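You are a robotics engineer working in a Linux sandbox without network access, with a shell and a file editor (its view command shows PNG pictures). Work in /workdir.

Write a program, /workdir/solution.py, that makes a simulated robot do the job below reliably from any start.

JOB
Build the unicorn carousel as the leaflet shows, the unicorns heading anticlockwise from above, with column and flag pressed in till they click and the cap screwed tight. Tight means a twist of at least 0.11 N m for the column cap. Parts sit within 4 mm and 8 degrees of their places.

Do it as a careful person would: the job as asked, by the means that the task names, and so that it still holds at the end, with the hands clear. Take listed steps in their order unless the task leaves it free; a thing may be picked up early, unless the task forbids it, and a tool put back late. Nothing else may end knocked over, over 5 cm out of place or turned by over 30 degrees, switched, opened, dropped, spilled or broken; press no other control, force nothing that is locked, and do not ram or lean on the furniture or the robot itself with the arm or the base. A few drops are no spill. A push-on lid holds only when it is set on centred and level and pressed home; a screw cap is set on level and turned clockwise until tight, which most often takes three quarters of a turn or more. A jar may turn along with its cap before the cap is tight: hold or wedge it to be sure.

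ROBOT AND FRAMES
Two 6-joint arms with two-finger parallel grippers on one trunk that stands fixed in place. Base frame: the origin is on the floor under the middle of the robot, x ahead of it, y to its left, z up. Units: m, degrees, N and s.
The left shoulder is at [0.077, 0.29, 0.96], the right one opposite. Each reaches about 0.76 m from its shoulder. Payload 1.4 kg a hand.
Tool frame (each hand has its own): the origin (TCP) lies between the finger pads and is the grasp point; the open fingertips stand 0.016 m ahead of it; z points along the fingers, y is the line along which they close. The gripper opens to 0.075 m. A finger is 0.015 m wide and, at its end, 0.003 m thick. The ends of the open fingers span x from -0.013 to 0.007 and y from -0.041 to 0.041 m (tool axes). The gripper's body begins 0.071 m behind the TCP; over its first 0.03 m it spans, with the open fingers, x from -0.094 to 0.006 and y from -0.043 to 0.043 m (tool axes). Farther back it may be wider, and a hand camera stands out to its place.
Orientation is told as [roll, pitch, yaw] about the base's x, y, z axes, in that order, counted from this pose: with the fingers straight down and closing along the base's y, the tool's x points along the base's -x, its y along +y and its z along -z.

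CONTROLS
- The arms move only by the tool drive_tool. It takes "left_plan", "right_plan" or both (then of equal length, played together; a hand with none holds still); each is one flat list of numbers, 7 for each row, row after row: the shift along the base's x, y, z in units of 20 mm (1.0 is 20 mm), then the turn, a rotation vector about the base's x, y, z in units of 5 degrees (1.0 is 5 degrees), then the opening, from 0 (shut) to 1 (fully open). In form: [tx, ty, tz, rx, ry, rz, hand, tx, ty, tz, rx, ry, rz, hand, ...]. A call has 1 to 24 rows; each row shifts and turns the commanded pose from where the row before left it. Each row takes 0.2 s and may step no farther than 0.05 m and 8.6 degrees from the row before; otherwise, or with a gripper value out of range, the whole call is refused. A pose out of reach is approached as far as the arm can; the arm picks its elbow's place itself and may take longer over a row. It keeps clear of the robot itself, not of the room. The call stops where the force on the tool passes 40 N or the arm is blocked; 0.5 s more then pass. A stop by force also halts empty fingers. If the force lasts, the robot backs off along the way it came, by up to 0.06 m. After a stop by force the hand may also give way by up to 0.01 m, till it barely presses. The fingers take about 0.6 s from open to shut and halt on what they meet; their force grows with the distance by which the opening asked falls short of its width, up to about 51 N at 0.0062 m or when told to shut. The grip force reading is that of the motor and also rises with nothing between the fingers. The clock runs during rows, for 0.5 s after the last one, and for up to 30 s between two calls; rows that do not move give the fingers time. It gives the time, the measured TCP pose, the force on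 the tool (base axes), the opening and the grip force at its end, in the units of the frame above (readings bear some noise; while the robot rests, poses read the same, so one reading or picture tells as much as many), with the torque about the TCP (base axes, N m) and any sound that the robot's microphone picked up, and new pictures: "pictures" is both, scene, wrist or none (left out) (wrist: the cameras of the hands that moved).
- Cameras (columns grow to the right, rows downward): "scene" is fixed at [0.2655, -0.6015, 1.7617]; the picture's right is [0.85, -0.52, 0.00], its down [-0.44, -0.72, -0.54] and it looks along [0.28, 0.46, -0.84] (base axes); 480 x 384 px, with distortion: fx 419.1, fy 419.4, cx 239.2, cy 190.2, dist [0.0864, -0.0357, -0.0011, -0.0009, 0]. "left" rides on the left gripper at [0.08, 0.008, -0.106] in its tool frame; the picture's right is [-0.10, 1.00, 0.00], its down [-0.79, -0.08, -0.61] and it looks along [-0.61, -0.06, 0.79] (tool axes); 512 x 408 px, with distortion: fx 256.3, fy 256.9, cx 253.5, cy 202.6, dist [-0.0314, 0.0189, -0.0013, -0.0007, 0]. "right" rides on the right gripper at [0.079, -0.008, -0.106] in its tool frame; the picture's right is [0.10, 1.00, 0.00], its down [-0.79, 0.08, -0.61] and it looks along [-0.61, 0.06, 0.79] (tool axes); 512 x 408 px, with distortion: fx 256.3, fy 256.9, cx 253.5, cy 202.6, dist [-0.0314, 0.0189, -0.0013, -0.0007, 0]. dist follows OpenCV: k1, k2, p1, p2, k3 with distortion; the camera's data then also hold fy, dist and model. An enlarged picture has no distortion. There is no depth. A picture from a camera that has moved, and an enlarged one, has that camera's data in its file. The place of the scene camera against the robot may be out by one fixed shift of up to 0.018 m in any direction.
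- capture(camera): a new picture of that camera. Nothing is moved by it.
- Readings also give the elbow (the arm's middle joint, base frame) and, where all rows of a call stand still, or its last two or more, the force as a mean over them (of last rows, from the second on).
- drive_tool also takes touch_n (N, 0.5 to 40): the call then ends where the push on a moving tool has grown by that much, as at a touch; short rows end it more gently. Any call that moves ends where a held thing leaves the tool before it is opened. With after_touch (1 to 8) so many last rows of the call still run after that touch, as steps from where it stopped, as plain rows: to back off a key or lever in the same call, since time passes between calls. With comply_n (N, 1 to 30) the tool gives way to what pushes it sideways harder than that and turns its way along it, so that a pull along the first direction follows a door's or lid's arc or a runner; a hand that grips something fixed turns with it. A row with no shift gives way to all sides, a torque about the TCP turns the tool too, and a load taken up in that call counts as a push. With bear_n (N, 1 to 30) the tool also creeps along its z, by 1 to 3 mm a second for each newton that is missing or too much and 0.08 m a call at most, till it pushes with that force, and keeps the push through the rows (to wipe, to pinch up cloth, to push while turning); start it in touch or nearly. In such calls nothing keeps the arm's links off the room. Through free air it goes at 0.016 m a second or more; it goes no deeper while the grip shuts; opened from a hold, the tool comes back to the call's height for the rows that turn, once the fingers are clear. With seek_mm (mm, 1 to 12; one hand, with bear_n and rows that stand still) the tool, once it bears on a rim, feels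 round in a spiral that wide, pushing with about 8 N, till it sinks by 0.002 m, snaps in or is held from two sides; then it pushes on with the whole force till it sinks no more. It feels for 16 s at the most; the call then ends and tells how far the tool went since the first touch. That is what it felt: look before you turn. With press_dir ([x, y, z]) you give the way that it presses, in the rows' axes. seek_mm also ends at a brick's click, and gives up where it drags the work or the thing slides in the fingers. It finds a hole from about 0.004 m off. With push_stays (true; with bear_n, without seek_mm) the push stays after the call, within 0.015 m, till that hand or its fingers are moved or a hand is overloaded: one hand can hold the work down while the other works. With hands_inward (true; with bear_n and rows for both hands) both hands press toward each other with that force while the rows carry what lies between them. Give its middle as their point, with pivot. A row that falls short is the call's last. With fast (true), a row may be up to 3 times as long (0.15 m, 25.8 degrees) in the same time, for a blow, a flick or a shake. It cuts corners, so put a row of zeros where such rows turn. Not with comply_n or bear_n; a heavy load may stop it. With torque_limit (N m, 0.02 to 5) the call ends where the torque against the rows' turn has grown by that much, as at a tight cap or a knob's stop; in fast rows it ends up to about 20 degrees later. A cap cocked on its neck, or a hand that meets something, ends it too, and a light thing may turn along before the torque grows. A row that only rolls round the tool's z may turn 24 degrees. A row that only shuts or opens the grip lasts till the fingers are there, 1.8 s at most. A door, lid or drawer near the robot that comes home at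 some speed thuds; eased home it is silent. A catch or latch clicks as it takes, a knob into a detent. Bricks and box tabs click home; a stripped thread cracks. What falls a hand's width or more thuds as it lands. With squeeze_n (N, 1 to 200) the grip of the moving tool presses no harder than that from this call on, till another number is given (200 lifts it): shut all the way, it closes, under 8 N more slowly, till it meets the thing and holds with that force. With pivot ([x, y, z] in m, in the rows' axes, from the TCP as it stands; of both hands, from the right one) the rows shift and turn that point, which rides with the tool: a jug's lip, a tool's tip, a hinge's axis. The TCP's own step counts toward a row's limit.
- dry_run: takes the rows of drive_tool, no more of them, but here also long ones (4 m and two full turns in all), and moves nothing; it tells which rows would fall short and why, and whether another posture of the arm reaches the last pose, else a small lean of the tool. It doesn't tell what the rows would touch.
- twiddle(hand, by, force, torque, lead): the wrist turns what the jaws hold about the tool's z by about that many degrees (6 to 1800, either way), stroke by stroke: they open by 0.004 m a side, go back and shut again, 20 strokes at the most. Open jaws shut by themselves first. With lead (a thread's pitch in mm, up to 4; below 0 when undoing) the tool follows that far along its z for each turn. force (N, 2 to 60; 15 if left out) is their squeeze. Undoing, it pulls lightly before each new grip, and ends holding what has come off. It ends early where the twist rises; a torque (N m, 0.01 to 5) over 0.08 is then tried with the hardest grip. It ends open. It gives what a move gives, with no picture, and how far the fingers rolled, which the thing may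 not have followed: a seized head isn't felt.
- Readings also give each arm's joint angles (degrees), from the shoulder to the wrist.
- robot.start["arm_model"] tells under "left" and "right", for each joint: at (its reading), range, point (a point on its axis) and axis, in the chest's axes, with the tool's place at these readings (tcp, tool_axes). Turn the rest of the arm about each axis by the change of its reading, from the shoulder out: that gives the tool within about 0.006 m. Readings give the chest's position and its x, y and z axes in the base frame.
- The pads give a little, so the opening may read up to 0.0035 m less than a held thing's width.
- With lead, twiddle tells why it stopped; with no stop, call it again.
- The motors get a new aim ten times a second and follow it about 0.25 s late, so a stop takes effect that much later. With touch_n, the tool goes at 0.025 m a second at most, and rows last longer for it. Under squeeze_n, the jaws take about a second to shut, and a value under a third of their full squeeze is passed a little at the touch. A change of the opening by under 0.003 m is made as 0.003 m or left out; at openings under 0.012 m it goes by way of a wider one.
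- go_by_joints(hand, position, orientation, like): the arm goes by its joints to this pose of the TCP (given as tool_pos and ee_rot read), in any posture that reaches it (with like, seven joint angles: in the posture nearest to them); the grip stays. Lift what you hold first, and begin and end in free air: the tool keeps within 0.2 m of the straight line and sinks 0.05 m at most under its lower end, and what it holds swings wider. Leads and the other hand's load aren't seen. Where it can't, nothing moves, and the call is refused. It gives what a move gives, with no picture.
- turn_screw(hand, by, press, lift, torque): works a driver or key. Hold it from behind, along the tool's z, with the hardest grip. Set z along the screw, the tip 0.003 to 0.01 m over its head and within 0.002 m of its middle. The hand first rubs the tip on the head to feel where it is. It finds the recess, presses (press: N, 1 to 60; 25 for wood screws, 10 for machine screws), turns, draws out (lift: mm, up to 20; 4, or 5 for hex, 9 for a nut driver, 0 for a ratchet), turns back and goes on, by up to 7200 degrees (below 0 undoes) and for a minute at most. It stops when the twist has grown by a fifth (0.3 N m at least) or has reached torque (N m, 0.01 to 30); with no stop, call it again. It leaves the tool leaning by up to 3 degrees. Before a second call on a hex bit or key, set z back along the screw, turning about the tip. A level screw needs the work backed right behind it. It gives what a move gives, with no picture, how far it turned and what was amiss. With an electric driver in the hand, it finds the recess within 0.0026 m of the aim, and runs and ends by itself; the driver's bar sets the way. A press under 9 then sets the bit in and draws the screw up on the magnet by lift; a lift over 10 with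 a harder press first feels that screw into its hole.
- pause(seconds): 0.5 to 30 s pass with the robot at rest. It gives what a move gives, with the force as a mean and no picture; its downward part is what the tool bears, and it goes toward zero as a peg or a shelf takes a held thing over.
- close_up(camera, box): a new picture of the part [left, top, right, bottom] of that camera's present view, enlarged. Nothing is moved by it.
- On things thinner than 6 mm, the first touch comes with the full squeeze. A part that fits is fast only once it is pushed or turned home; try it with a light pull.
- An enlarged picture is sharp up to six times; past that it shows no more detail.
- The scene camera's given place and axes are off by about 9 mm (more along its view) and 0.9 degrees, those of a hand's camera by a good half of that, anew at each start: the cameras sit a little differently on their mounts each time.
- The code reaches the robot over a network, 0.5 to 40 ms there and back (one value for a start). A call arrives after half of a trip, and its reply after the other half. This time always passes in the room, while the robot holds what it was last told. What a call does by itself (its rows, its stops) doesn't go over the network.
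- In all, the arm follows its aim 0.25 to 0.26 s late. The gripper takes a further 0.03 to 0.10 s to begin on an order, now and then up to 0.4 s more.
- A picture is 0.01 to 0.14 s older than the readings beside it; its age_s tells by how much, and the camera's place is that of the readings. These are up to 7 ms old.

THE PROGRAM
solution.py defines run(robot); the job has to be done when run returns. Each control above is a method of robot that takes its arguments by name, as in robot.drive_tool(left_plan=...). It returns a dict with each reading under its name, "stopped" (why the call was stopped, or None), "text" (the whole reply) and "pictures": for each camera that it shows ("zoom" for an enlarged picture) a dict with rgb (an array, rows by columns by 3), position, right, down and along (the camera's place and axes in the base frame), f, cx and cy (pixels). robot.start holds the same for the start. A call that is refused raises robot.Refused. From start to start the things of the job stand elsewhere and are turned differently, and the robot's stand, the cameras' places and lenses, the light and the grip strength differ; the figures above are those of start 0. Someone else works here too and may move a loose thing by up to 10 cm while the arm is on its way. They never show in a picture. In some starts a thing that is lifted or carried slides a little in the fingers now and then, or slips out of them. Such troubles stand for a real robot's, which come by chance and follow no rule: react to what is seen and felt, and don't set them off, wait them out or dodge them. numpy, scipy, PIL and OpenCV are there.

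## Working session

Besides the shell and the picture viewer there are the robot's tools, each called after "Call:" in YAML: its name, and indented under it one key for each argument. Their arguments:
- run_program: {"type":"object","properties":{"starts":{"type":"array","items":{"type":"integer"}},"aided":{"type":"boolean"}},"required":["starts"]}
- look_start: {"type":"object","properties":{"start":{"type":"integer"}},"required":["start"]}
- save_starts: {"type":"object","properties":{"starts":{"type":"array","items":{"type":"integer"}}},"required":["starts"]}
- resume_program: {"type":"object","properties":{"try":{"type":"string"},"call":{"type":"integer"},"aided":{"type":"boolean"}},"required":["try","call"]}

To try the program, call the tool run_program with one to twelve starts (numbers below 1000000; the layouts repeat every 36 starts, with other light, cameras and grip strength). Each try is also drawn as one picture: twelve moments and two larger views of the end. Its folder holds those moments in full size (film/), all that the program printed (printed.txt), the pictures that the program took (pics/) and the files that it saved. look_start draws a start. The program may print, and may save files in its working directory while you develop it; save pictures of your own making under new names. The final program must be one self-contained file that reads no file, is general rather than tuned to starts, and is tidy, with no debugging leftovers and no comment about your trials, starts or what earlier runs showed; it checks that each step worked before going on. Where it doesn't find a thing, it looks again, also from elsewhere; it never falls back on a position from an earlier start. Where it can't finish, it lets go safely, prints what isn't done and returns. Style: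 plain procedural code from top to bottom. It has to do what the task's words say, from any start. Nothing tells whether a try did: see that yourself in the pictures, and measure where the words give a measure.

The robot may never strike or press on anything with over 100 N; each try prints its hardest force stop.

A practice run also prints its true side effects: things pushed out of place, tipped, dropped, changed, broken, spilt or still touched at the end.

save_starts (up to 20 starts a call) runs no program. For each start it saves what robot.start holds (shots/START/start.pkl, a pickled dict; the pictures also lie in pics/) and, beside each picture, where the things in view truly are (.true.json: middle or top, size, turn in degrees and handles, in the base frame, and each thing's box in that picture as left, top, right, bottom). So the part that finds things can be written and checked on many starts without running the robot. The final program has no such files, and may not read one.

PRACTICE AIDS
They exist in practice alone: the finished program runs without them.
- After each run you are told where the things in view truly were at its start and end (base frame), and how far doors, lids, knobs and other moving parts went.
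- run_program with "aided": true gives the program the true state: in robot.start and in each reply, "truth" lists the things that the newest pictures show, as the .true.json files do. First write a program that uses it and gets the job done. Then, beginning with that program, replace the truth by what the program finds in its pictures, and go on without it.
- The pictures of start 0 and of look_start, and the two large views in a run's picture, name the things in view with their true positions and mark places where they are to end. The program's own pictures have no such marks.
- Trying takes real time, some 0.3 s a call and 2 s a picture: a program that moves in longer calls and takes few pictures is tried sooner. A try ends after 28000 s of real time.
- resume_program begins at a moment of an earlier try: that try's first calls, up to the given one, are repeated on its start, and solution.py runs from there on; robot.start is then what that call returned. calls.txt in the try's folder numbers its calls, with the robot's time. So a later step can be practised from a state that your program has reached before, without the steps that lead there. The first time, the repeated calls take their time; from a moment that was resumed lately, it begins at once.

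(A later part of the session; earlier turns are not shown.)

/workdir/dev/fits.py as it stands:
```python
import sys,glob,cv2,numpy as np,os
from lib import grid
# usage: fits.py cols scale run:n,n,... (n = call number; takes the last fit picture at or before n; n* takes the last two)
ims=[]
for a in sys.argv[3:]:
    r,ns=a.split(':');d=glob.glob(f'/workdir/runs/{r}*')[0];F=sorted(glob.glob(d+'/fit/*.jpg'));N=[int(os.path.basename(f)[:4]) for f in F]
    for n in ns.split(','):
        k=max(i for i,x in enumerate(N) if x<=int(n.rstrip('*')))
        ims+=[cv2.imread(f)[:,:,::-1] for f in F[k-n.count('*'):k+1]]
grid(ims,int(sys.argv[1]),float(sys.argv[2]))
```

```bash
cd /workdir && cat src/80_handling*
```

```text
# ------------------------------------------------------------------------------- handling parts

ROUGH = gauge_for(1.2, 2)


def approach(arm, tool, opening, squeeze):
    """Bring the open hand to a short way from a pose among things, and give that place."""
    ready = way_out(arm, tool, opening, WORLD["things"])
    if ready is None:
        raise Trouble(f"no room for the {arm['side']} hand")
    set_jaws(arm, opening, squeeze_n=squeeze)
    travel(arm, solve_joints(arm["root"], ready))
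    return ready


def draw_back(arm, obstacles):
    away = way_out(arm, tool_now(arm), arm["opening"], obstacles)
    glide(arm, shift(z=0.03) @ tool_now(arm) if away is None else away)


def grip(thing, plan):
    """Go to a part, check in a picture that it is still there, and grip it."""
    arm, before = plan["arm"], thing["pose"]
    park(other(arm))
    ready = approach(arm, before @ plan["hold"], plan["opening"], HOLDS[thing["kind"]][3])
    picture = snap(arm, middle_of(thing), thing["shape"]["radius"] + 0.02)
    looked([picture], arm, thing, "grip", 0)  #D
    share = refit(thing, [picture], 5 * MM, (2.5, 3))
    colours = colour_share([picture], thing)
    lay_down(thing, [picture])
    say("take", thing["kind"], arm["side"], f"share {share:.2f} colours {colours:.2f}", md(difference(thing["pose"], before)))  #D
    if share < 0.45 or share + colours < 0.82:
        thing.update(pose=before, sure=False)
        raise Trouble(f"the {thing['kind']} is not where it was")
    tool = thing["pose"] @ plan["hold"]
    change = difference(tool, before @ plan["hold"])
    if norm(change[:3]) > 15 * MM or norm(change[3:]) > 15 * DEG:
        raise Trouble(f"the {thing['kind']} has to be taken in another way")
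    ready = shift(*change[:3]) @ ready
    if abs(carry(inv(ready), tool_now(arm)[:3, 3])[1]) > 1.5 * MM:
        glide(arm, ready)
    glide(arm, tool)
    settle(arm, tool, np.zeros(3), ROUGH, 2)
    set_jaws(arm, 0)
    if thing["kind"] in UNICORNS and arm["width"] < 11 * MM:
        say("  squashed", mm(arm["width"]))  #D
        set_jaws(arm, plan["opening"])                    # squashed foam would not go on its pole
        set_jaws(arm, 10.5 * MM)
    say("  width", mm(arm["width"]), WORLD["reply"][arm["side"] + "_gripper_force"], md(difference(tool_now(arm), tool)))  #D
    arm.update(held=thing, grip=inv(plan["hold"]), taken=(thing["pose"], plan["hold"]))
    check_grip(arm)
    return arm


def take(thing, plan):
    """Grip a part and lift it; if it lies under the deck's rim, it is drawn out first."""
    arm, deck = grip(thing, plan), things_of("deck")[0]
    tool = thing["pose"] @ plan["hold"]
    spheres = moved_balls(thing["pose"], thing["shape"]["balls"])
    ways = (spheres[:, :3] - deck["pose"][:3, 3]) * [1, 1, 0]
    depths = (0.08 + spheres[:, 3] - norm(ways, axis=1)) * (spheres[:, 2] < deck["pose"][2, 3])
    if deck["placed"] and depths.max() > 0:
        tool = shift(*unit(ways[depths.argmax()]) * depths.max() + MM * UP) @ tool
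        say("drawn out", mm(depths.max()))  #D
        glide(arm, tool)
    glide(arm, shift(z=LIFT) @ tool)
    check_grip(arm)


def holds_well(arm):
    width = HOLDS[arm["held"]["kind"]][0]
    return 0.8 * width - 2.5 < arm["width"] / MM < width + 2


def check_grip(arm):
    if not holds_well(arm):
        raise Trouble(f"the hand is not holding the {arm['held']['kind']} properly")


def let_go(arm, thing):
    """Open the hand and draw it back from a thing."""
    width = max(HOLDS[thing["kind"]][0] * MM, arm["width"])
    arm["held"], thing["squash"] = None, np.eye(4)
    openings = np.minimum(width + np.array([14, 10, 6]) * MM, JAW)
    free = gaps(moved_balls(tool_now(arm), hand_balls(openings)), all_but(thing))
    set_jaws(arm, openings[np.argmax(np.minimum(free, 2.5 * MM))])
    draw_back(arm, WORLD["things"])


def set_down(arm, target):
    """Lay the held part on the table."""
    thing, tool = arm["held"], target @ inv(arm["grip"])
    travel(arm, solve_joints(arm["root"], shift(z=LIFT) @ tool))
    check_grip(arm)
    glide(arm, shift(z=-2 * MM) @ tool, learn=False)
    thing["pose"] = target
    let_go(arm, thing)


def shove(thing):
    """Push or rake a part that cannot be gripped where it lies."""
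    arm, start, end, sink = plan_shove(thing)
    park(other(arm))
    approach(arm, start, 0.0, 10)
    glide(arm, start)
    settle(arm, start, 14 * MM * UP, ROUGH, 2)
    follow(arm, line(arm, shift(z=-sink) @ start, end), 0.005, False)
    thing["pose"] = shift(*0.6 * (end - start)[:2, 3]) @ thing["pose"]
    draw_back(arm, all_but(thing))
    set_jaws(arm, 0.04)


def rearrange(thing, goal):
    """Set a part down in one of the goal's poses; if it cannot be taken, give it a push."""
    plan = plan_transfer(thing, goal) or plan_transfer(thing, goal)
    if plan:
        take(thing, plan)
        set_down(plan["arm"], plan["target"])
    elif thing["kind"] in ("pole", *UNICORNS) and lean(thing["pose"]) < 45 * DEG:
        raise Trouble(f"the {thing['kind']} cannot be taken from its board")
    else:
        shove(thing)


def stand_up(unicorn):
    """Take a unicorn that lies on its side by its chest and tail, and set it on its feet."""
    kind, places = unicorn["kind"], free_places(unicorn, 4000)
    unicorn["kind"] = "fallen unicorn"
    try:
        plan = fetch(unicorn, anywhere(places[lean(places) < DEG]))
        set_down(plan["arm"], plan["target"])
    except Trouble:
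        free_hands()
        raise
    finally:
        unicorn["kind"] = kind


def fetch(thing, goal):
    """Take a part so that it can go to its goal; if need be, lay it down better first."""
    for _ in range(5):
        plan = plan_transfer(thing, goal) or plan_transfer(thing, goal)
        if plan:
            take(thing, plan)
            return plan
        if thing["kind"] in UNICORNS and lean(thing["pose"]) > 45 * DEG:
            stand_up(thing)
        else:
            rearrange(thing, stopover(thing, goal))
        locate(thing)
    raise Trouble(f"the {thing['kind']} cannot be taken")


def carousel():
    """The base and all that has been put on it, each after its carrier."""
    return things_of("base") + WORLD["built"]


def attach(thing, job):
    yaw = bearing((inv(job["carrier"]["pose"] @ job["seat"]) @ thing["pose"])[:3, 0])
    thing.update(carrier=job["carrier"], placed=True, sure=True, lean=np.eye(4),
                 seat=job["seat"] @ turn(Z, yaw * (job["kind"] != "pole")))
    WORLD["built"].append(thing)
    ride(carousel()[:-1])


def ride(fitted=()):
    """Put the models of the carousel's parts on their seats, except those that were just fitted."""
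    for thing in carousel()[1:]:
        if not any(thing is one for one in fitted):
            thing["pose"] = thing["carrier"]["pose"] @ thing["seat"] @ thing["lean"]


def spin_model(angle):
    deck = things_of("deck")[0]
    deck.update(seat=deck["seat"] @ turn(Z, angle), pose=deck["pose"] @ turn(Z, angle))
    ride([deck])


def find_poles(pictures, span):
    """Find how far the deck has spun, up to span degrees, and how each pole leans in its hole.

    A pole is taken to stand as before unless the pictures clearly say otherwise.
    """
    deck = things_of("deck")[0]
    spins = np.arange(-span, span + 1)
    tilts = lattice(*[np.linspace(-5, 5, 17) * DEG] * 2)
    tilts = tilts[norm(tilts, axis=1) < 5.1 * DEG]
    leans = shift(z=6 * MM) @ turn(X, tilts[:, 0]) @ turn(Y, tilts[:, 1]) @ shift(z=-6 * MM)
    totals, poles = -1.5 * np.minimum(abs(spins), 3), []
    for hole in np.array(HOLES) * MM:
        foot = deck["pose"] @ shift(*hole)
        moves = shift(*(carry(deck["pose"] @ turn(Z, spins * DEG), np.r_[hole, 0]) - foot[:3, 3]).T)
        standing_in = [one for one in riders(deck, "pole") if norm(one["seat"][:2, 3] - hole) < MM]
        for picture in pictures if not standing_in else ():
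            totals += rod_scores(picture, {"shape": SHAPES["hole"], "pose": foot}, moves)
        for pole in standing_in:
            options = np.r_[leans, pole["lean"][None]]
            motions = moves[:, None] @ deck["pose"] @ pole["seat"] @ options @ inv(pole["pose"])
            scores = sum(rod_scores(picture, one, motions) for picture in pictures
                         for one in [pole] + riders(pole, *STRAWS))
            change = norm(difference(options, pole["lean"])[:, 3:], axis=1) / DEG
            scores -= 2 * change + 2 * np.minimum(change, 1)
            totals += scores.max(1)
            poles.append((pole, options[scores.argmax(1)]))
    for pole, best in poles:
        pole["lean"] = best[totals.argmax()]
    if abs(spins[totals.argmax()]) > 1.5: say("  spin found", spins[totals.argmax()], np.round(np.sort(totals)[[-1, -2, -5, 0]]))  #D
    spin_model(spins[totals.argmax()] * DEG)


def rod_scores(picture, thing, motions):
    """How much of a round thing's outline, filled with its colour, shows after each motion."""
    local, _, normals = (drawn if thing["shape"]["paint"] else projected)(picture, thing)
    maps, poses = edge_maps(picture), motions @ thing["pose"]

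    def indices(points):
        spots = np.round(pixels(picture, carry(poses, points))).astype(int) + SLIDE
        x, y = np.moveaxis(spots.clip(0, np.array(maps.shape[:0:-1]) - 1), -1, 0)
        return y, x

    edges = maps[(directions(normals), *indices(local))]
    if not thing["shape"]["paint"]:
        return edges.sum(-1)
    colour = np.pad(coloured(picture, thing["shape"]["paint"][-1][0], 0.1)
                    * uncovered(picture, picture["loads"] * thing["placed"], False), SLIDE)
    return np.sum((0.25 + edges) * colour[indices(local * UP)], -1)


def riders(carrier, *kinds):
    return [one for one in WORLD["built"] if one["carrier"] is carrier and one["kind"] in kinds]


def scene_for(thing, point):
    """The middle and radius of what has to be seen while a part's mouth is at a point."""
    base = carousel()[0]["pose"]
    if thing["kind"] == "canopy":
        return carry(base, 0.11 * UP), 0.14
    if things_of("canopy")[0]["placed"]:
        return carry(base, 0.195 * UP), 0.075
    return point + 0.35 * (carry(base, 0.04 * UP) - point), 0.1


def both_views(arm, thing, point):
    return [snap(one, *scene_for(thing, point)) for one in (arm, other(arm))]


def watch(arm, thing, point, sweep):
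    """Bring the other hand's camera to where it sees a point from another side than this one's.

    The canopy hides its place, so it is watched from low down, with all of the carousel.
    """
    watcher, (centre, radius) = other(arm), scene_for(thing, point)
    obstacles = sum([arm_things(arm, joints) for joints in [*sweep, None]], WORLD["things"])
    around = np.vstack([carry(one["pose"], one["shape"]["corners"])
                        for one in carousel() + [thing]])
    around = RANDOM.choice(around[norm(around - centre, axis=1) < max(radius, 0.09)], 40)
    if thing["kind"] == "canopy":
        point, elevation, aims = centre, 0.2, [(0.09, (0.25, 0.45), (0, 30))] * 2
    else:
        elevation, aims = 0.5, [(size, (0.17, 0.38), (10, 65)) for size in (0.04, 0.07)]
    postures = np.vstack([viewpoints(watcher, point, *one, obstacles) for one in aims])
    blinds = [] if thing["kind"] == "canopy" else all_but(thing)
    heights = (0.002, -0.02, -0.05) if thing["kind"] in STRAWS + UNICORNS else (0.002,)
    rings = point + np.vstack([circle(0.008, height, 8) for height in heights])
    mouth = sightlines(watcher, postures, rings, blinds)[0].mean(1)
    rest = sightlines(watcher, postures, around, [])[0].mean(1)
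    ways = carry(tool_pose(watcher["root"], postures), watcher["mount"][:3, 3]) - point
    own = carry(tool_now(arm), arm["mount"][:3, 3]) - point
    across = abs(np.sin(bearing(ways) - bearing(own)))
    costs = (-3 * mouth - 4 * rest - 2.5 * across + 3 * norm(ways, axis=1)
             + 1.5 * abs(unit(ways)[:, 2] - elevation) + 0.1 * effort(watcher, postures))
    i = go_to_one(watcher, postures, costs)
    say("watch", f"seen {mouth[i]:.2f} {rest[i]:.2f} across {across[i]:.2f}", mm(ways[i]))  #D


def carousel_beliefs(parts, home, doubt):
    """That the base is within doubt mm of its home and that the other parts are on their seats."""
    beliefs = [near(parts[0], (doubt, doubt, 1.5), (0.3, 0.3, 0.1), home)]
    for part in parts[1:]:
        looseness = LOOSENESS.get(part["kind"], (0.25, 0.5))
        beliefs.append(near(part, *looseness, part["seat"] @ part["lean"], part["carrier"]))
    return beliefs


def find_axle(pictures):
    """Fit the parts on the carousel's axis and give them.

    The last picture finds them. Then the first one's camera is taken to be right, so that all
    comes out in its arm's own frame. If no outlines fit, their colours have to be in place.
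    """
    axle = [one for one in carousel() if one["kind"] in ANCHORS]
    base, camera, home = axle[0], pictures[-1]["pose"], axle[0]["home"]
    base["pose"] = home
    ride()
    best = (0.5, [one["pose"] for one in axle + pictures], home)
    for attempt, doubt in enumerate((8, 0, 12, 0, 16, 20, 24)):
        jitter = RANDOM.normal(0, attempt > 1, 6) * np.r_[[2 * MM] * 3, DEG, DEG, 0]
        base["pose"], pictures[-1]["pose"] = nudged(home, jitter), camera
        ride()
        fit(pictures[-1:], [(axle, doubt * MM)],
            carousel_beliefs(axle, home, max(doubt / 2 - 1, 3)))
        fit(pictures, [(axle, 5 * MM * (doubt > 0))],
            carousel_beliefs(axle, home, max(doubt / 4 - 1, 1))
            + [near(picture, 2, 0.4) for picture in pictures[1:]])
        say("  axle", f"{share_of(axle, 0):.2f} {share_of(axle, -1):.2f}", sum(one["points"] for one in axle), "base", md(difference(base["pose"], home)), "cam", md(difference(pictures[-1]["pose"], camera)), "deck", dg(difference(axle[1]["pose"], base["pose"])[3:5]) if axle[1:] else "")  #D
        if share_of(axle) > best[0]:
            shown = doubt > 12 or share_of(axle[:2], 0) > 0.5
            best = (share_of(axle), [one["pose"] for one in axle + pictures],
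                    shift(*base["pose"][:2, 3], TABLE) if shown else home)
        if best[0] > 0.7 - 0.03 * attempt:
            break
    for one, pose in zip(axle + pictures, best[1]):
        one["pose"] = pose
    base["home"] = best[2]
    ride(axle)
    if best[0] <= 0.5: say("  colours", *[f"{colour_share(pictures, one):.2f}" for one in axle])  #D
    if best[0] <= 0.5 and max(colour_share(pictures, one) for one in axle[:2]) < 0.6:
        raise Trouble("the carousel is not as it was")
    return axle


def look(arm, point, spread=(1, 1), span=0):
    """Fit the carousel and the held part, which may be off by spread, in both hands' pictures.

    At the first look, span tells by how many degrees the deck may have spun.
    """
    thing, home = arm["held"], carousel()[0]["home"]
    pictures = both_views(arm, thing, point)
    looked(pictures, arm, thing, spread, span or 9)  #D
    study(pictures, thing, spread, span or 9)
    check_grip(arm)
    if share_of([thing]) < 0.5 or any(
            count > 15 and share < 0.7 and colour_share([picture], thing) < 0.35
            for picture, share, count in zip(pictures, thing["match"], thing["points"])):
        find_in_hand(arm, pictures)
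    if span and thing["kind"] == "pole":
        was = thing["pose"]  #D
        refit(thing, pictures, 2 * MM, (2, 2))
        say("  ends", md(difference(thing["pose"], was)))  #D
    arm["grip"] = inv(tool_now(arm)) @ thing["pose"]
    if not span and norm(difference(carousel()[0]["home"], home)[:3]) > 7 * MM:
        raise Trouble("the carousel has been pushed")


def find_in_hand(arm, pictures):
    """Find the held part anew; it may have slid or swung between the pads."""
    thing, pads = arm["held"], tool_now(arm) @ shift(z=8 * MM)
    before, old = thing["pose"], share_of([thing])
    found = [(old + 0.5 * colour_share(pictures, thing) + 0.12, old, before)]
    x, z, swing = lattice(*[np.arange(-18, 19, 1.5)] * 2, np.arange(-24, 25, 3)).T
    motions = pads @ shift(x * MM, 0, z * MM) @ turn(Y, swing * DEG) @ inv(pads)
    scores = sum(np.log(2 + rod_scores(picture, thing, motions)) for picture in pictures)
    likely = np.argmax(scores - 0.008 * norm([x, z, swing], axis=0))
    for guesses, doubt in ((motions[[likely]], 2), (motions[(x == 0) & (z == 0)][::2], 12)):
        share = refine(thing, pictures, guesses @ before, doubt * MM, (6, 6))
        worth = share + 0.5 * colour_share(pictures, thing) - (share < 0.5)
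        found.append((worth, share, thing["pose"]))
    _, share, thing["pose"] = max(found, key=lambda option: option[0])
    say("in hand", f"{old:.2f} -> {share:.2f}", md(difference(thing["pose"], before)))  #D
    if share < 0.3:
        raise Trouble(f"the {thing['kind']} is not to be seen in the hand")


def study(pictures, thing, spread, span):
    cameras = [near(picture, 2, 0.4) for picture in pictures[1:]]
    group = find_axle(pictures)
    base, decks = group[0], group[1:2]
    poles = []
    if decks and not (thing and things_of("canopy")[0]["placed"]):
        find_poles(pictures, span)
        poles = riders(decks[0], "pole")
        straws = [one for pole in poles for one in riders(pole, *STRAWS)]
        group = group + poles + straws
    searches, beliefs = [(group, 0)], carousel_beliefs(group, base["home"], 1) + cameras
    if thing:
        was = thing["pose"]  #D
        searches.append(([thing], 2.5 * spread[0] * MM))
        beliefs.append(near(thing, *spread))
    fit(pictures, searches, beliefs)
    for deck in decks:
        spin = bearing((inv(base["pose"] @ deck["seat"]) @ deck["pose"])[:3, 0])
        deck["seat"] = deck["seat"] @ turn(Z, spin)
    for pole in poles:
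        axis = (inv(pole["carrier"]["pose"] @ pole["seat"]) @ pole["pose"])[:3, 2]
        pole["lean"] = standing(6 * MM * UP, axis, (1, 0, 0)) @ shift(z=-6 * MM)
    ride(group)
    if thing: say("look", thing["kind"], thing["match"], thing["points"], md(difference(thing["pose"], was)))  #D
    if poles: say("  poles", *[f"{share_of([p]):.2f}{dg(difference(p['lean'], np.eye(4))[3:5]).round(1)}" for p in poles])  #D


def target_for(job, thing, height):
    """Where a held part has to be at this height in its carrier's frame.

    Round parts keep their yaw. A leaning pole is met at its top and then stood upright.
    """
    carrier, way = job["carrier"], FITS[job["kind"]]
    place = job["seat"] @ shift(z=(height + way.mouth - way.seated) * MM)
    pose = carrier["pose"] @ inv(carrier["lean"]) @ place
    if height > way.meets - 10:
        pose[:3, 3] = (carrier["pose"] @ place)[:3, 3]
    yaw = 0.0 if "unicorn" in job["kind"] else bearing((inv(pose) @ thing["pose"])[:3, 0])
    return pose @ turn(Z, yaw) @ shift(z=-way.mouth * MM)


def mouth_of(thing, pose=None):
    return carry(thing["pose"] if pose is None else pose, FITS[thing["kind"]].mouth * MM * UP)


def bring(arm, job):
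    """Carry the held part to above its place, and the other hand to where it can watch."""
    thing, goal = arm["held"], goal_for(job)
    park(other(arm))
    options = ways_on(arm, goal)
    if not options:
        raise Trouble(f"the {job['kind']} cannot be put on with this grip")
    tool = goal["poses"][options[0][1]] @ inv(arm["grip"])
    sweep = upward(arm, tool[None], np.linspace(goal["rise"], 0, 3))[0]
    travel(arm, sweep[0])
    check_grip(arm)
    watch(arm, thing, mouth_of(thing, target_for(job, thing, FITS[job["kind"]].meets)), sweep)


def aim(arm, job, aside=(0, 0)):
    """Bring the held part's mouth to just above its carrier's, or to a place aside from that.

    Its last way down is to be made by the shoulder alone, whose arc is allowed for. Gives how far
    from the carrier's axis that arc will pass, as far as the pictures tell.
    """
    thing, way = arm["held"], FITS[job["kind"]]
    for attempt in range(6):
        target, point = target_for(job, thing, way.meets - 1), mouth_of(thing, arm["grip"])
        joints = solve_joints(arm["root"], shift(*aside) @ target @ inv(arm["grip"]))
        if np.isnan(joints).any():
            raise Trouble(f"the place of the {job['kind']} is out of reach")
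        frames = link_frames(arm["root"], joints)
        arc = jacobian(frames, carry(frames[6], point))[:3, 1]
        gauge = gauge_for((0.62, 0.62, 1.3), (1, 1, 3 if job["kind"] in UNICORNS else 20),
                          arc[:2] / arc[2])
        joints[1] += 3.5 * MM / arc[2]
        goal = tool_pose(arm["root"], joints)
        error = difference(goal @ shift(*point), tool_now(arm) @ shift(*point))
        say("aim", attempt, md(error))  #D
        if attempt == 5 or attempt and abs(gauge @ error).max() < 1.2 + 0.15 * attempt:
            return aside - error[:2] + error[2] * arc[:2] / arc[2]
        if norm(error[:3]) > 6 * MM:
            glide(arm, shift(z=2 * MM) @ goal)
        settle(arm, goal, point, gauge, 5)
        say("  settled", md(difference(goal @ shift(*point), tool_now(arm) @ shift(*point))))  #D
        look(arm, mouth_of(thing, target))


def offset_of(job, thing, height):
    """Where a part's mouth is, in mm, from where it ought to be at a height."""
    target = target_for(job, thing, height)
    return (mouth_of(thing) - mouth_of(thing, target)) @ target[:3, :3] / MM


def is_engaged(job, thing):
    offset = offset_of(job, thing, FITS[job["kind"]].meets)
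    return offset[2] < -2.6 and norm(offset[:2]) < 4.2


def engage(arm, job):
    """Get the held part started on its carrier. If it stops on the chamfer, it is steered in.

    After a miss, the next aim allows for how the part drifted on its way down.
    """
    thing, meets, drift = arm["held"], FITS[job["kind"]].meets, np.zeros(2)
    for _ in range(6):
        aimed = aim(arm, job, -drift)
        for depth in (4, 6, 7):
            (plunge if depth < 7 else lower)(arm, job, meets - depth)
            look(arm, mouth_of(thing), (1, 2))
            offset = offset_of(job, thing, meets)
            if depth < 7:
                landed = (mouth_of(thing) - mouth_of(thing, target_for(job, thing, meets - 1)))[:2]
            say("engage", offset, *(["aimed", radial(arm, aimed), "landed", radial(arm, landed)] if depth < 7 else []))  #D
            if is_engaged(job, thing):
                return
            if norm(offset[:2]) > 2.2 or (depth > 4 and offset[2] > -0.8):
                break
        drift += 0.6 * (np.clip(landed - aimed, -1.5 * MM, 1.5 * MM) - drift)
        glide(arm, shift(z=(7 - offset[2]) * MM) @ tool_now(arm))
        look(arm, mouth_of(thing), (2, 3))
    raise Trouble(f"the {job['kind']} does not go on")


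def height_of(job, thing):
    """How high a part is in its carrier's frame, in mm."""
    return carry(inv(job["carrier"]["pose"]), thing["pose"][:3, 3])[2] / MM


def plunge(arm, job, height):
    """Lower the held part to a height in its carrier's mouth with the shoulder alone."""
    thing, way = arm["held"], np.array([0, 1, 0, 0, 0, 0])
    for _ in range(3):
        joints, reach = posture(arm), norm((thing["pose"][:3, 3] - arm["root"][:3, 3])[:2])
        angle = (height_of(job, thing) - height) * MM / reach
        rows = [command_for(arm, joints + way * angle * part, way)
                for part in (0, 0.3, 0.55, 0.8, 1)]
        drive(arm, np.where(way, rows, arm["command"]))
        say("plunge", f"{height_of(job, arm['held']) - FITS[job['kind']].meets:.1f}", dg(posture(arm) - joints), arm["wrench"])  #D
        if height_of(job, thing) < FITS[job["kind"]].meets + 1.2:
            return
        learn_lag(arm, way)


def lower(arm, job, height, force=0.0):
    """Slide the held part down to a height on its carrier, leaning on it with a force."""
    thing = arm["held"]
    target = target_for(job, thing, height)
    start, end = tool_now(arm), target @ inv(arm["grip"])
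    step = difference(end, start)
    count = int(norm(step[:3]) / (5 * MM)) + 3
    path = solve_joints(arm["root"], np.array([nudged(start, step * part)
                                               for part in np.linspace(0, 1, count + 1)]))
    if leeway(path).min() < -3.5 * DEG:
        raise Trouble("the way down is out of reach")
    rows = [command_for(arm, joints, way) for joints, way in zip(path[1:], ways_along(path))]
    give = give_for(arm, path[-1], mouth_of(thing, arm["grip"]), -target[:3, 2])
    drive(arm, [row + give * min(0.3 * k, force, 1) for k, row in enumerate(rows)]
          + [rows[-1] + give * force])
    say("lower", force, f"{height_of(job, thing) - height:.1f}", md(difference(thing["pose"], target)), arm["wrench"])  #D


def thread(arm, job):
    """Draw a straw or a unicorn a little way down its pole, so that the pole stands upright.

    It is to slide the rest of the way by itself; pushed, it would bind and tip the deck.
    """
    thing, height = arm["held"], FITS[job["kind"]].released
    lower(arm, job, height)
    for _ in range(3):
        look(arm, mouth_of(thing), (1, 2))
        offset = offset_of(job, thing, height)
        say("thread", offset)  #D
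        if norm(offset[:2]) < 1.3:
            break
        settle(arm, target_for(job, thing, height + offset[2]) @ inv(arm["grip"]),
               mouth_of(thing, arm["grip"]), gauge_for((0.7, 0.7, 4), 1.5), 2)


def press(arm, point, force):
    """Press down with a point of the tool for a moment. A stop of the arm only ends that."""
    rest, give = arm["command"], give_for(arm, posture(arm), point, -force * UP)
    try:
        drive(arm, [rest + give * part for part in (0.2, 0.5, 0.8, 1, 1, 1, 1, 0.7, 0.4, 0.15, 0)])
    except Stopped:
        pass
    say("press", force, dg(give), WORLD["clicked"], arm["wrench"])  #D


def seat(arm, job):
    """Push the held part home; the column and the flag have to click."""
    thing, way, clicks = arm["held"], FITS[job["kind"]], job["kind"] in CLICKING
    for force in way.forces:
        lower(arm, job, way.released, 1.5 if clicks else force)
        if clicks and not WORLD["clicked"]:
            press(arm, mouth_of(thing, arm["grip"]), force - 1.5)
        look(arm, mouth_of(thing), (2, 3))
        offset = offset_of(job, thing, way.released)
        say("seat", force, offset)  #D
        if WORLD["clicked"] if clicks else offset[2] < 2.5:
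            return
    raise Trouble(f"the {job['kind']} does not go home")
```

```bash
cd /workdir && cat src/45_parts* && cat src/40_shapes* && ./py fits.py 2 1 '069_start11:753,763'
```

```text
HOLES = [(56, 0), (0, 56), (-56, 0), (0, -56)]
RACK_HOLES = [(-61, y) for y in (-75, -25, 25, 75)]
UNICORN_PEGS = [(-95, y) for y in (-50, 0, 50, 100)]
BOARD = 8.5
COAT = np.r_[lattice((-16, -5, 6, 17), (-3, 3), (18, 29)), [(-23, 0, 4), (22, 0, 4), (27, 0, 42)]]
HAIR = [(-26, 0, 25), (-28, 0, 18), (9, 0, 44), (12, 0, 50)]
SLAB = plank((-140, -135, 0), (140, 135, BOARD))


def straw_shape(length, colour):
    return joined(
        lathe([(3.3, 1), (4.4, 0), (5.9, 0), (5.9, length), (4.4, length), (3.3, length - 1),
               (3.3, 1, 0)]),
        rod(6, 0, length), balls((0, 0, 6), (0, 0, length - 6), 6.5),
        painted(colour, *[circle(4, z, 4) for z in np.linspace(2, length - 2, 4)]), rests=(0, 90))


def unicorn_shape(*paints):
    blocks = [[(-21, 13.5), (21, 13.5), (21, 32), (-21, 32)],
              [(-27, 0), (-22.3, 0), (-11, 16.5), (-22.9, 20)],
              [(20.1, 0), (25.4, 0), (20.3, 21), (10.7, 16)],
              [(10.3, 31), (22.4, 31), (22.3, 44), (20.5, 50.5), (12.6, 51.3)],
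              [(18.5, 41.4), (30.1, 37.4), (32.6, 40.9), (20.7, 50.6)]]
    return joined(
        prism([(-27, 0), (-22.3, 0), (-13, 13.5), (12.2, 13.5), (20.1, 0), (25.4, 0), (20.3, 21),
               (22.4, 31), (22.3, 40.1), (30.1, 37.4), (32.6, 40.9), (20.7, 50.6), (12.6, 51.3),
               (10.3, 32), (-21, 32), (-21, 21), (-22.9, 20)], 5.85, parts=["lines"]),
        *[prism(corners, 5.85, parts=["blocks"]) for corners in blocks],
        prism([(6.4, 31.8), (9.5, 32), (16.1, 51.1), (13.5, 54.3), (7.1, 45.3)], 2.5),
        prism([(-30.8, 14.2), (-26.9, 12.6), (-21.1, 23.1), (-21.1, 31.3), (-28, 28.5)], 2.8),
        lathe([(4, 32, 0), (3.2, 32)], hides=False),
        box((-31, -6, 0), (25, 6, 32)), box((6, -6, 32), (33, 6, 60)),
        balls((-25, 0, 23), (16, 0, 23), 8), balls((-22, 0, 6), (-22, 0, 6), 7),
        balls((21, 0, 6), (21, 0, 6), 7), balls((15, 0, 40), (25, 0, 48), 9),
        *paints, rests=(0, 90, -90))


SHAPES = {
    "base": joined(
        lathe([(0, 0), (62, 0), (62, 17.6), (58, 21.7), (3.9, 21.7), (3.9, 44.6), (2.7, 46),
               (0, 46)]),
        rod(62, 0, 22), rod(4, 22, 46), painted("purple", circle(58, 4), circle(55, 20)),
        rests=[0], level=True),
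    "disc": joined(
        lathe([(4.2, 1.4), (5.6, 0), (24.7, 0), (24.7, 10), (5.6, 10), (4.2, 8.6), (4.2, 1.4, 0)]),
        rod(25, 0, 10), hoop(20, 5, 5.5), painted("white", circle(22, 10), circle(13, 10, 6)),
        surround=circle(40, 0), rests=[0]),
    "deck": joined(
        lathe([(4.3, 0, 0), (75, 0), (75, 15), (25.5, 15), (25.5, 31), (23.45, 31), (22.25, 29.8),
               (22.25, 15, 0), (4.3, 15), (4.3, 0, 0)]),
        *[lathe([(4, 15, 0), (3.1, 15)], hole, hides=False) for hole in HOLES],
        rod(75, 0, 15), rod(25.5, 15, 31), hoop(67.5, 7.5, 8), hoop(40, 7.5, 8),
        painted("teal", circle(72, 3), circle(72, 13)), rests=[0]),
    "hole": joined(lathe([(4, 15, 0), (3.1, 15)], hides=False), rod(4, 3, 15)),
    "column": joined(
        lathe([(0, 0), (21, 0, 0), (22.1, 3.9), (22.1, 108.8), (17.7, 121, 0), (13.5, 128, 0),
               (16.7, 129.6), (12.9, 130, 0), (12.9, 159), (0, 159)]),
        rod(22.2, 0, 115), rod(18, 115, 131), rod(13.5, 131, 159),
        balls((0, 0, 22), (0, 0, 105), 23), hoop(17, 5, 5), balls((0, 0, 130), (0, 0, 146), 15),
        painted("pink", *[circle(19, z, 8) for z in (7, 40, 73, 106)]),
        rests=(0, 90), yaws=(0, 180)),
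    "pole": joined(
        lathe([(0, 0), (2, 0), (3, 1, 0), (3, 123), (2, 124), (0, 124)]), rod(3, 0, 124),
        balls((0, 0, 3), (0, 0, 121), 3.5),
        *[painted(colour, lattice([0], [0], range(2, 124, 12))) for colour in ("brass", "gold")],
        rests=[90], lies=(90, 0)),
    "short straw": straw_shape(19.4, "orange"),
    "long straw": straw_shape(40, "blue"),
    "purple unicorn": unicorn_shape(painted("purple", COAT)),
    "white unicorn": unicorn_shape(painted("pink", HAIR), painted("white", COAT)),
    "fallen unicorn": unicorn_shape(),
    "canopy": joined(
        lathe([(80, 0), (80, 17.7), (23.5, 44), (16.3, 45.8), (16.3, 56), (13.8, 56),
               (13.8, 40, 0)]),
        rod(80, 0, 22), rod(68, 22, 28), rod(55, 28, 34), rod(42, 34, 40), rod(29, 40, 45),
        rod(16.3, 45, 56), hoop(72, 9, 9), hoop(45, 24, 9),
        painted("pink", circle(76, 15, 15), circle(50, 30, 9)), rests=(0, 180)),
    "cap": joined(
        lathe([(13.5, 0), (16.1, 0), (16.1, 12.1, 0), (15.3, 12.9), (5.95, 12.9), (5.95, 22.8),
               (3.9, 22.8), (2.57, 21.5), (2.57, 10, 0)]),
        rod(16.1, 0, 13), rod(6, 13, 23), hoop(10, 6.5, 6.5), balls((0, 0, 17), (0, 0, 17), 7),
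        painted("red", circle(14, 2, 8), circle(14, 11, 8), circle(4, 21, 4)),
        rests=(0, 90, 150), yaws=(0, 180)),
    "crown": joined(
        lathe([(17, 1.2), (18.2, 0, 0), (19.55, 0), (19.55, 15, 0), (17, 15), (17, 1.2, 0)]),
        *[prism([(-6.7, 15), (6.7, 15), (0, 24.7)], 1, turn(Z, 45 * DEG * k) @ shift(y=18.3 * MM))
          for k in range(8)],
        rod(19.6, 0, 25), hoop(13, 7, 7), hoop(13, 18, 7),
        painted("brass", circle(18, 3), circle(18, 13)),
        rests=(0, 90, 180), yaws=(0, 11, 22, 34, 180)),
    "flag": joined(
        lathe([(0, 0), (1.4, 0), (2.5, 1, 0), (2.5, 16, 0), (3.9, 16), (6, 18), (6, 28.2),
               (3.9, 30.1), (2.5, 30.1, 0), (2.5, 58), (0, 58)]),
        prism([(2, 38.1), (33.9, 47.2), (2, 56.1)], 0.7),
        rod(2.5, 0, 58), rod(6, 16, 30),
        box((2, -1, 38), (18, 1, 56)), box((18, -1, 43), (34, 1, 52)),
        balls((0, 0, 3), (0, 0, 55), 3), balls((0, 0, 23), (0, 0, 23), 7),
        balls((8, 0, 47), (29, 0, 47), 4),
        painted("blue", circle(4, 19, 4), circle(4, 27, 4),
                [(6, 0, 42), (6, 0, 52), (12, 0, 47), (19, 0, 47), (26, 0, 47)]),
        painted("wood", lattice([0], [0], (3, 8, 13, 34, 45, 55))), rests=(95, -95)),
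    "board": joined(
        SLAB, painted("wood", square(128, BOARD)), surround=square(152, 0),
        rests=[0], yaws=(0, 90), level=True),
    "pole board": joined(
        SLAB, plank((-74, -90, BOARD), (-48, 90, 26.7)),
        *[rod(3, BOARD, 17, (-111, y)) for _, y in RACK_HOLES], level=True),
    "unicorn board": joined(
        SLAB, plank((-68, -113, BOARD), (-42, -87, 20)),
        *[rod(3, BOARD, 30, peg) for peg in UNICORN_PEGS],
        painted("purple", [(x + along, y, 34) for x, y in UNICORN_PEGS for along in (-15, 0, 15)]),
        level=True),
    "leaflet": joined(
        plank((-210, -1, 0), (210, 1, 305)),
        painted("white", lattice(range(-200, 201, 50), [0], (8, 100, 190, 298))),
        surround=lattice(range(-200, 201, 50), [-15], [-10]), rests=[-30], level=True,
        area=((0.15, -0.2), (0.5, 0.2))),
    "stand": joined(box((-200, -500, 0), (175, 500, 905)), rod(45, 893, 975, (60, 300)),
                    rod(45, 893, 975, (60, -300))),
    "walls": joined(box((-800, -900, -700), (700, -710, 900)),
                    box((-800, 850, -700), (700, 950, 900)),
                    box((240, -900, 420), (700, 900, 900))),
    "carousel": joined(rod(80, 0, 165), rod(22, 165, 225)),
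    "unknown": joined(box((160, -900, 700), (1200, 900, 880)),
                      box((680, -330, 700), (1200, 330, 1020))),
}

# How each part is held: its width, the stretch of its axis that the pads may take, the squeeze
# in N and, unless it is round, the directions from which the hand may come.
HOLDS = {"disc": (49.4, 0, 10, 20),
         "deck": (51, 16, 31, 40),
         "column": (44.2, 45, 105, 20),
         "pole": (6, 35, 122, 15),
         "short straw": (11.8, 0, 19.4, 10),
         "long straw": (11.8, 0, 40, 10),
         "purple unicorn": (11.7, 14, 32, 10, (0, 180)),
         "white unicorn": (11.7, 14, 32, 10, (0, 180)),
         "fallen unicorn": (62, 12, 26, 10, (90, 270)),
         "canopy": (32.6, 46, 56, 1),
         "cap": (32.2, 0, 12, 6),
         "crown": (39.1, 0, 15, 4),
         "flag": (12, 18, 28, 30)}
WEIGHTS = {"deck": 2.0, "column": 0.7, "canopy": 0.6}
REVERSIBLE = ("disc", "pole", "short straw", "long straw")
CLICKING = ("column", "flag")
STRAWS, UNICORNS = ("short straw", "long straw"), ("purple unicorn", "white unicorn")
THIN = ("column", "canopy", "cap", "crown")

# How each part goes on its carrier: the heights in the carrier's frame at which it is seated, is
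# let go, meets the carrier and is clear of it; the height of the place on the part that meets it;
# and the forces with which it is pushed home, one after another.
Fit = namedtuple("Fit", "seated released meets clear mouth forces")
FITS = {"disc": Fit(21.7, 21.7, 46, 46, 0, (1, 2, 3)),
        "deck": Fit(31.1, 31.1, 46, 46, 0, (2, 4, 6)),
        "column": Fit(18, 18, 33, 34, 0, (19, 21, 24, 27)),
        "pole": Fit(3, 3, 15, 15, 0, (0.8, 1.2)),
        "short straw": Fit(12, 111, 124, 124, 0, ()),
        "long straw": Fit(12, 80, 124, 124, 0, ()),
        "purple unicorn": Fit(17.9, 85.5, 110.5, 124, 13.5, ()),
        "white unicorn": Fit(38.5, 85.5, 110.5, 124, 13.5, ()),
        "canopy": Fit(91.3, 119, 119, 159, 40, ()),
        "cap": Fit(155.5, 155.5, 159, 159, 0, (0, 0.5, 1)),
        "crown": Fit(135.2, 140, 162.9, 173, 0, (0.5, 1, 2)),
        "flag": Fit(13, 13, 22.8, 22.8, 0, (8, 12, 16, 20, 25))}

ANCHORS = ("base", "deck", "column", "canopy", "cap")
# By how many mm and degrees parts may stand off their seats.
LOOSENESS = {"deck": ((0.3, 0.3, 0.6), (1.2, 1.2, 3)), "pole": (0.4, (0.5, 0.5, 0.1)),
             "canopy": (0.5, 0.7), "cap": ((0.3, 0.3, 1.5), 0.5),
             "purple unicorn": (0.4, (2, 2, 5)), "white unicorn": (0.4, (2, 2, 5))}
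# --------------------------------------------------------------------------------------- shapes

def lathe(profile, at=(0, 0), hides=True):
    """A turned surface. Rows are r, z and, with a 0, that no edge shows there; up the outside."""
    rows = np.array([(*row, 1)[:3] for row in profile], float)
    points, centres = rows[:, :2] * MM, np.tile(np.array(at) * MM, (len(rows), 1))
    normals = unit(np.diff(points, axis=0)[:, ::-1] * [1, -1])
    outward = unit(np.r_[normals[:1], normals[1:] + normals[:-1], normals[-1:]])
    return {"faces": list(np.c_[centres[1:], points[:-1], points[1:]]) if hides else [],
            "rims": list(np.c_[centres, points, outward][(rows[:, 2] > 0) & (rows[:, 0] > 0)])}


def prism(corners, half, pose=np.eye(4), parts=("lines", "blocks")):
    """A plate with its corners (x, z) anticlockwise; it has edges and, if convex, hides things."""
    flat = np.array(corners, float)
    front, back = [carry(pose, np.insert(flat, 1, y, axis=1) * MM) for y in (-half, half)]
    ahead = np.roll(front, -1, axis=0)
    across = unit(back[0] - front[0])
    normals = np.r_[unit(np.cross(across, ahead - front)), [-across, across]]
    levels = np.sum(normals * np.r_[front, front[:1], back[:1]], axis=1)
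    lines = np.r_[np.c_[front, ahead], np.c_[back, np.roll(back, -1, axis=0)], np.c_[front, back]]
    made = {"lines": list(lines), "blocks": [np.c_[normals, levels]]}
    return {part: made[part] for part in parts}


def rod(radius, low, high, at=(0, 0)):
    """A cylinder to keep clear of: middle, half sizes of its core, and radius."""
    return {"solids": [np.array([*at, (low + high) / 2, 0, 0, (high - low) / 2, radius]) * MM]}


def box(low, high):
    """A box to keep clear of."""
    low, high = np.array(low), np.array(high)
    return {"solids": [np.r_[(low + high) / 2, (high - low) / 2, 0] * MM]}


def plank(low, high):
    """A box that also has an outline."""
    corners = [(low[0], low[2]), (high[0], low[2]), (high[0], high[2]), (low[0], high[2])]
    middle = shift(y=(low[1] + high[1]) / 2 * MM)
    return {**prism(corners, (high[1] - low[1]) / 2, middle), **box(low, high)}


def circle(radius, height, count=12):
    angles = np.arange(count) * 2 * np.pi / count
    return np.c_[radius * np.cos(angles), radius * np.sin(angles), np.full(count, height)]


def square(half, height):
    points = circle(1, 0, 32)
    return points * half / abs(points).max(1, keepdims=True) + [0, 0, height]


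def lattice(*axes):
    return np.array(list(itertools.product(*axes)), float)


def balls(start, end, radius):
    """A row of spheres that stands for something that is moved."""
    count = int(np.ceil(norm(np.subtract(end, start)) / (1.4 * radius))) + 1
    return {"balls": list(np.c_[np.linspace(start, end, count), np.full(count, radius)] * MM)}


def hoop(span, height, radius):
    centres = circle(span, height, int(5 * span / radius) + 1)
    return {"balls": list(np.insert(centres, 3, radius, axis=1) * MM)}


def painted(colour, *points):
    """Points that show this colour from wherever they are seen."""
    return {"paint": [(colour, np.vstack(points) * MM)]}


def corners_of(solid):
    """Points that span a box or a cylinder."""
    if solid[6]:
        return solid[:3] + np.r_[circle(solid[6], -solid[5], 16), circle(solid[6], solid[5], 16)]
    return solid[:3] + solid[3:6] * lattice(*[(-1, 1)] * 3)


def joined(*pieces, **more):
    shape = {key: [row for piece in pieces for row in piece.get(key, [])]
             for key in ("faces", "rims", "lines", "blocks", "solids", "balls", "paint")}
    shape["balls"] = np.reshape(shape["balls"], (-1, 4))
    if shape["solids"]:
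        corners = np.vstack([corners_of(solid) for solid in shape["solids"]])
        middle = (corners.min(0) + corners.max(0)) / 2
        shape.update(corners=corners, middle=middle, radius=norm(corners - middle, axis=1).max(),
                     height=corners[:, 2].max())
    return {**shape, **more}


def new_thing(kind, pose):
    thing = {"kind": kind, "shape": SHAPES[kind], "pose": pose, "lean": np.eye(4),
             "squash": np.eye(4), "placed": False, "sure": False}
    WORLD["things"].append(thing)
    return thing


def middle_of(thing):
    return carry(thing["pose"], thing["shape"]["middle"])


def things_of(*kinds):
    return [thing for thing in WORLD["things"] if thing["kind"] in kinds]


def all_but(*things):
    return [thing for thing in WORLD["things"] if not any(thing is one for one in things)]
```

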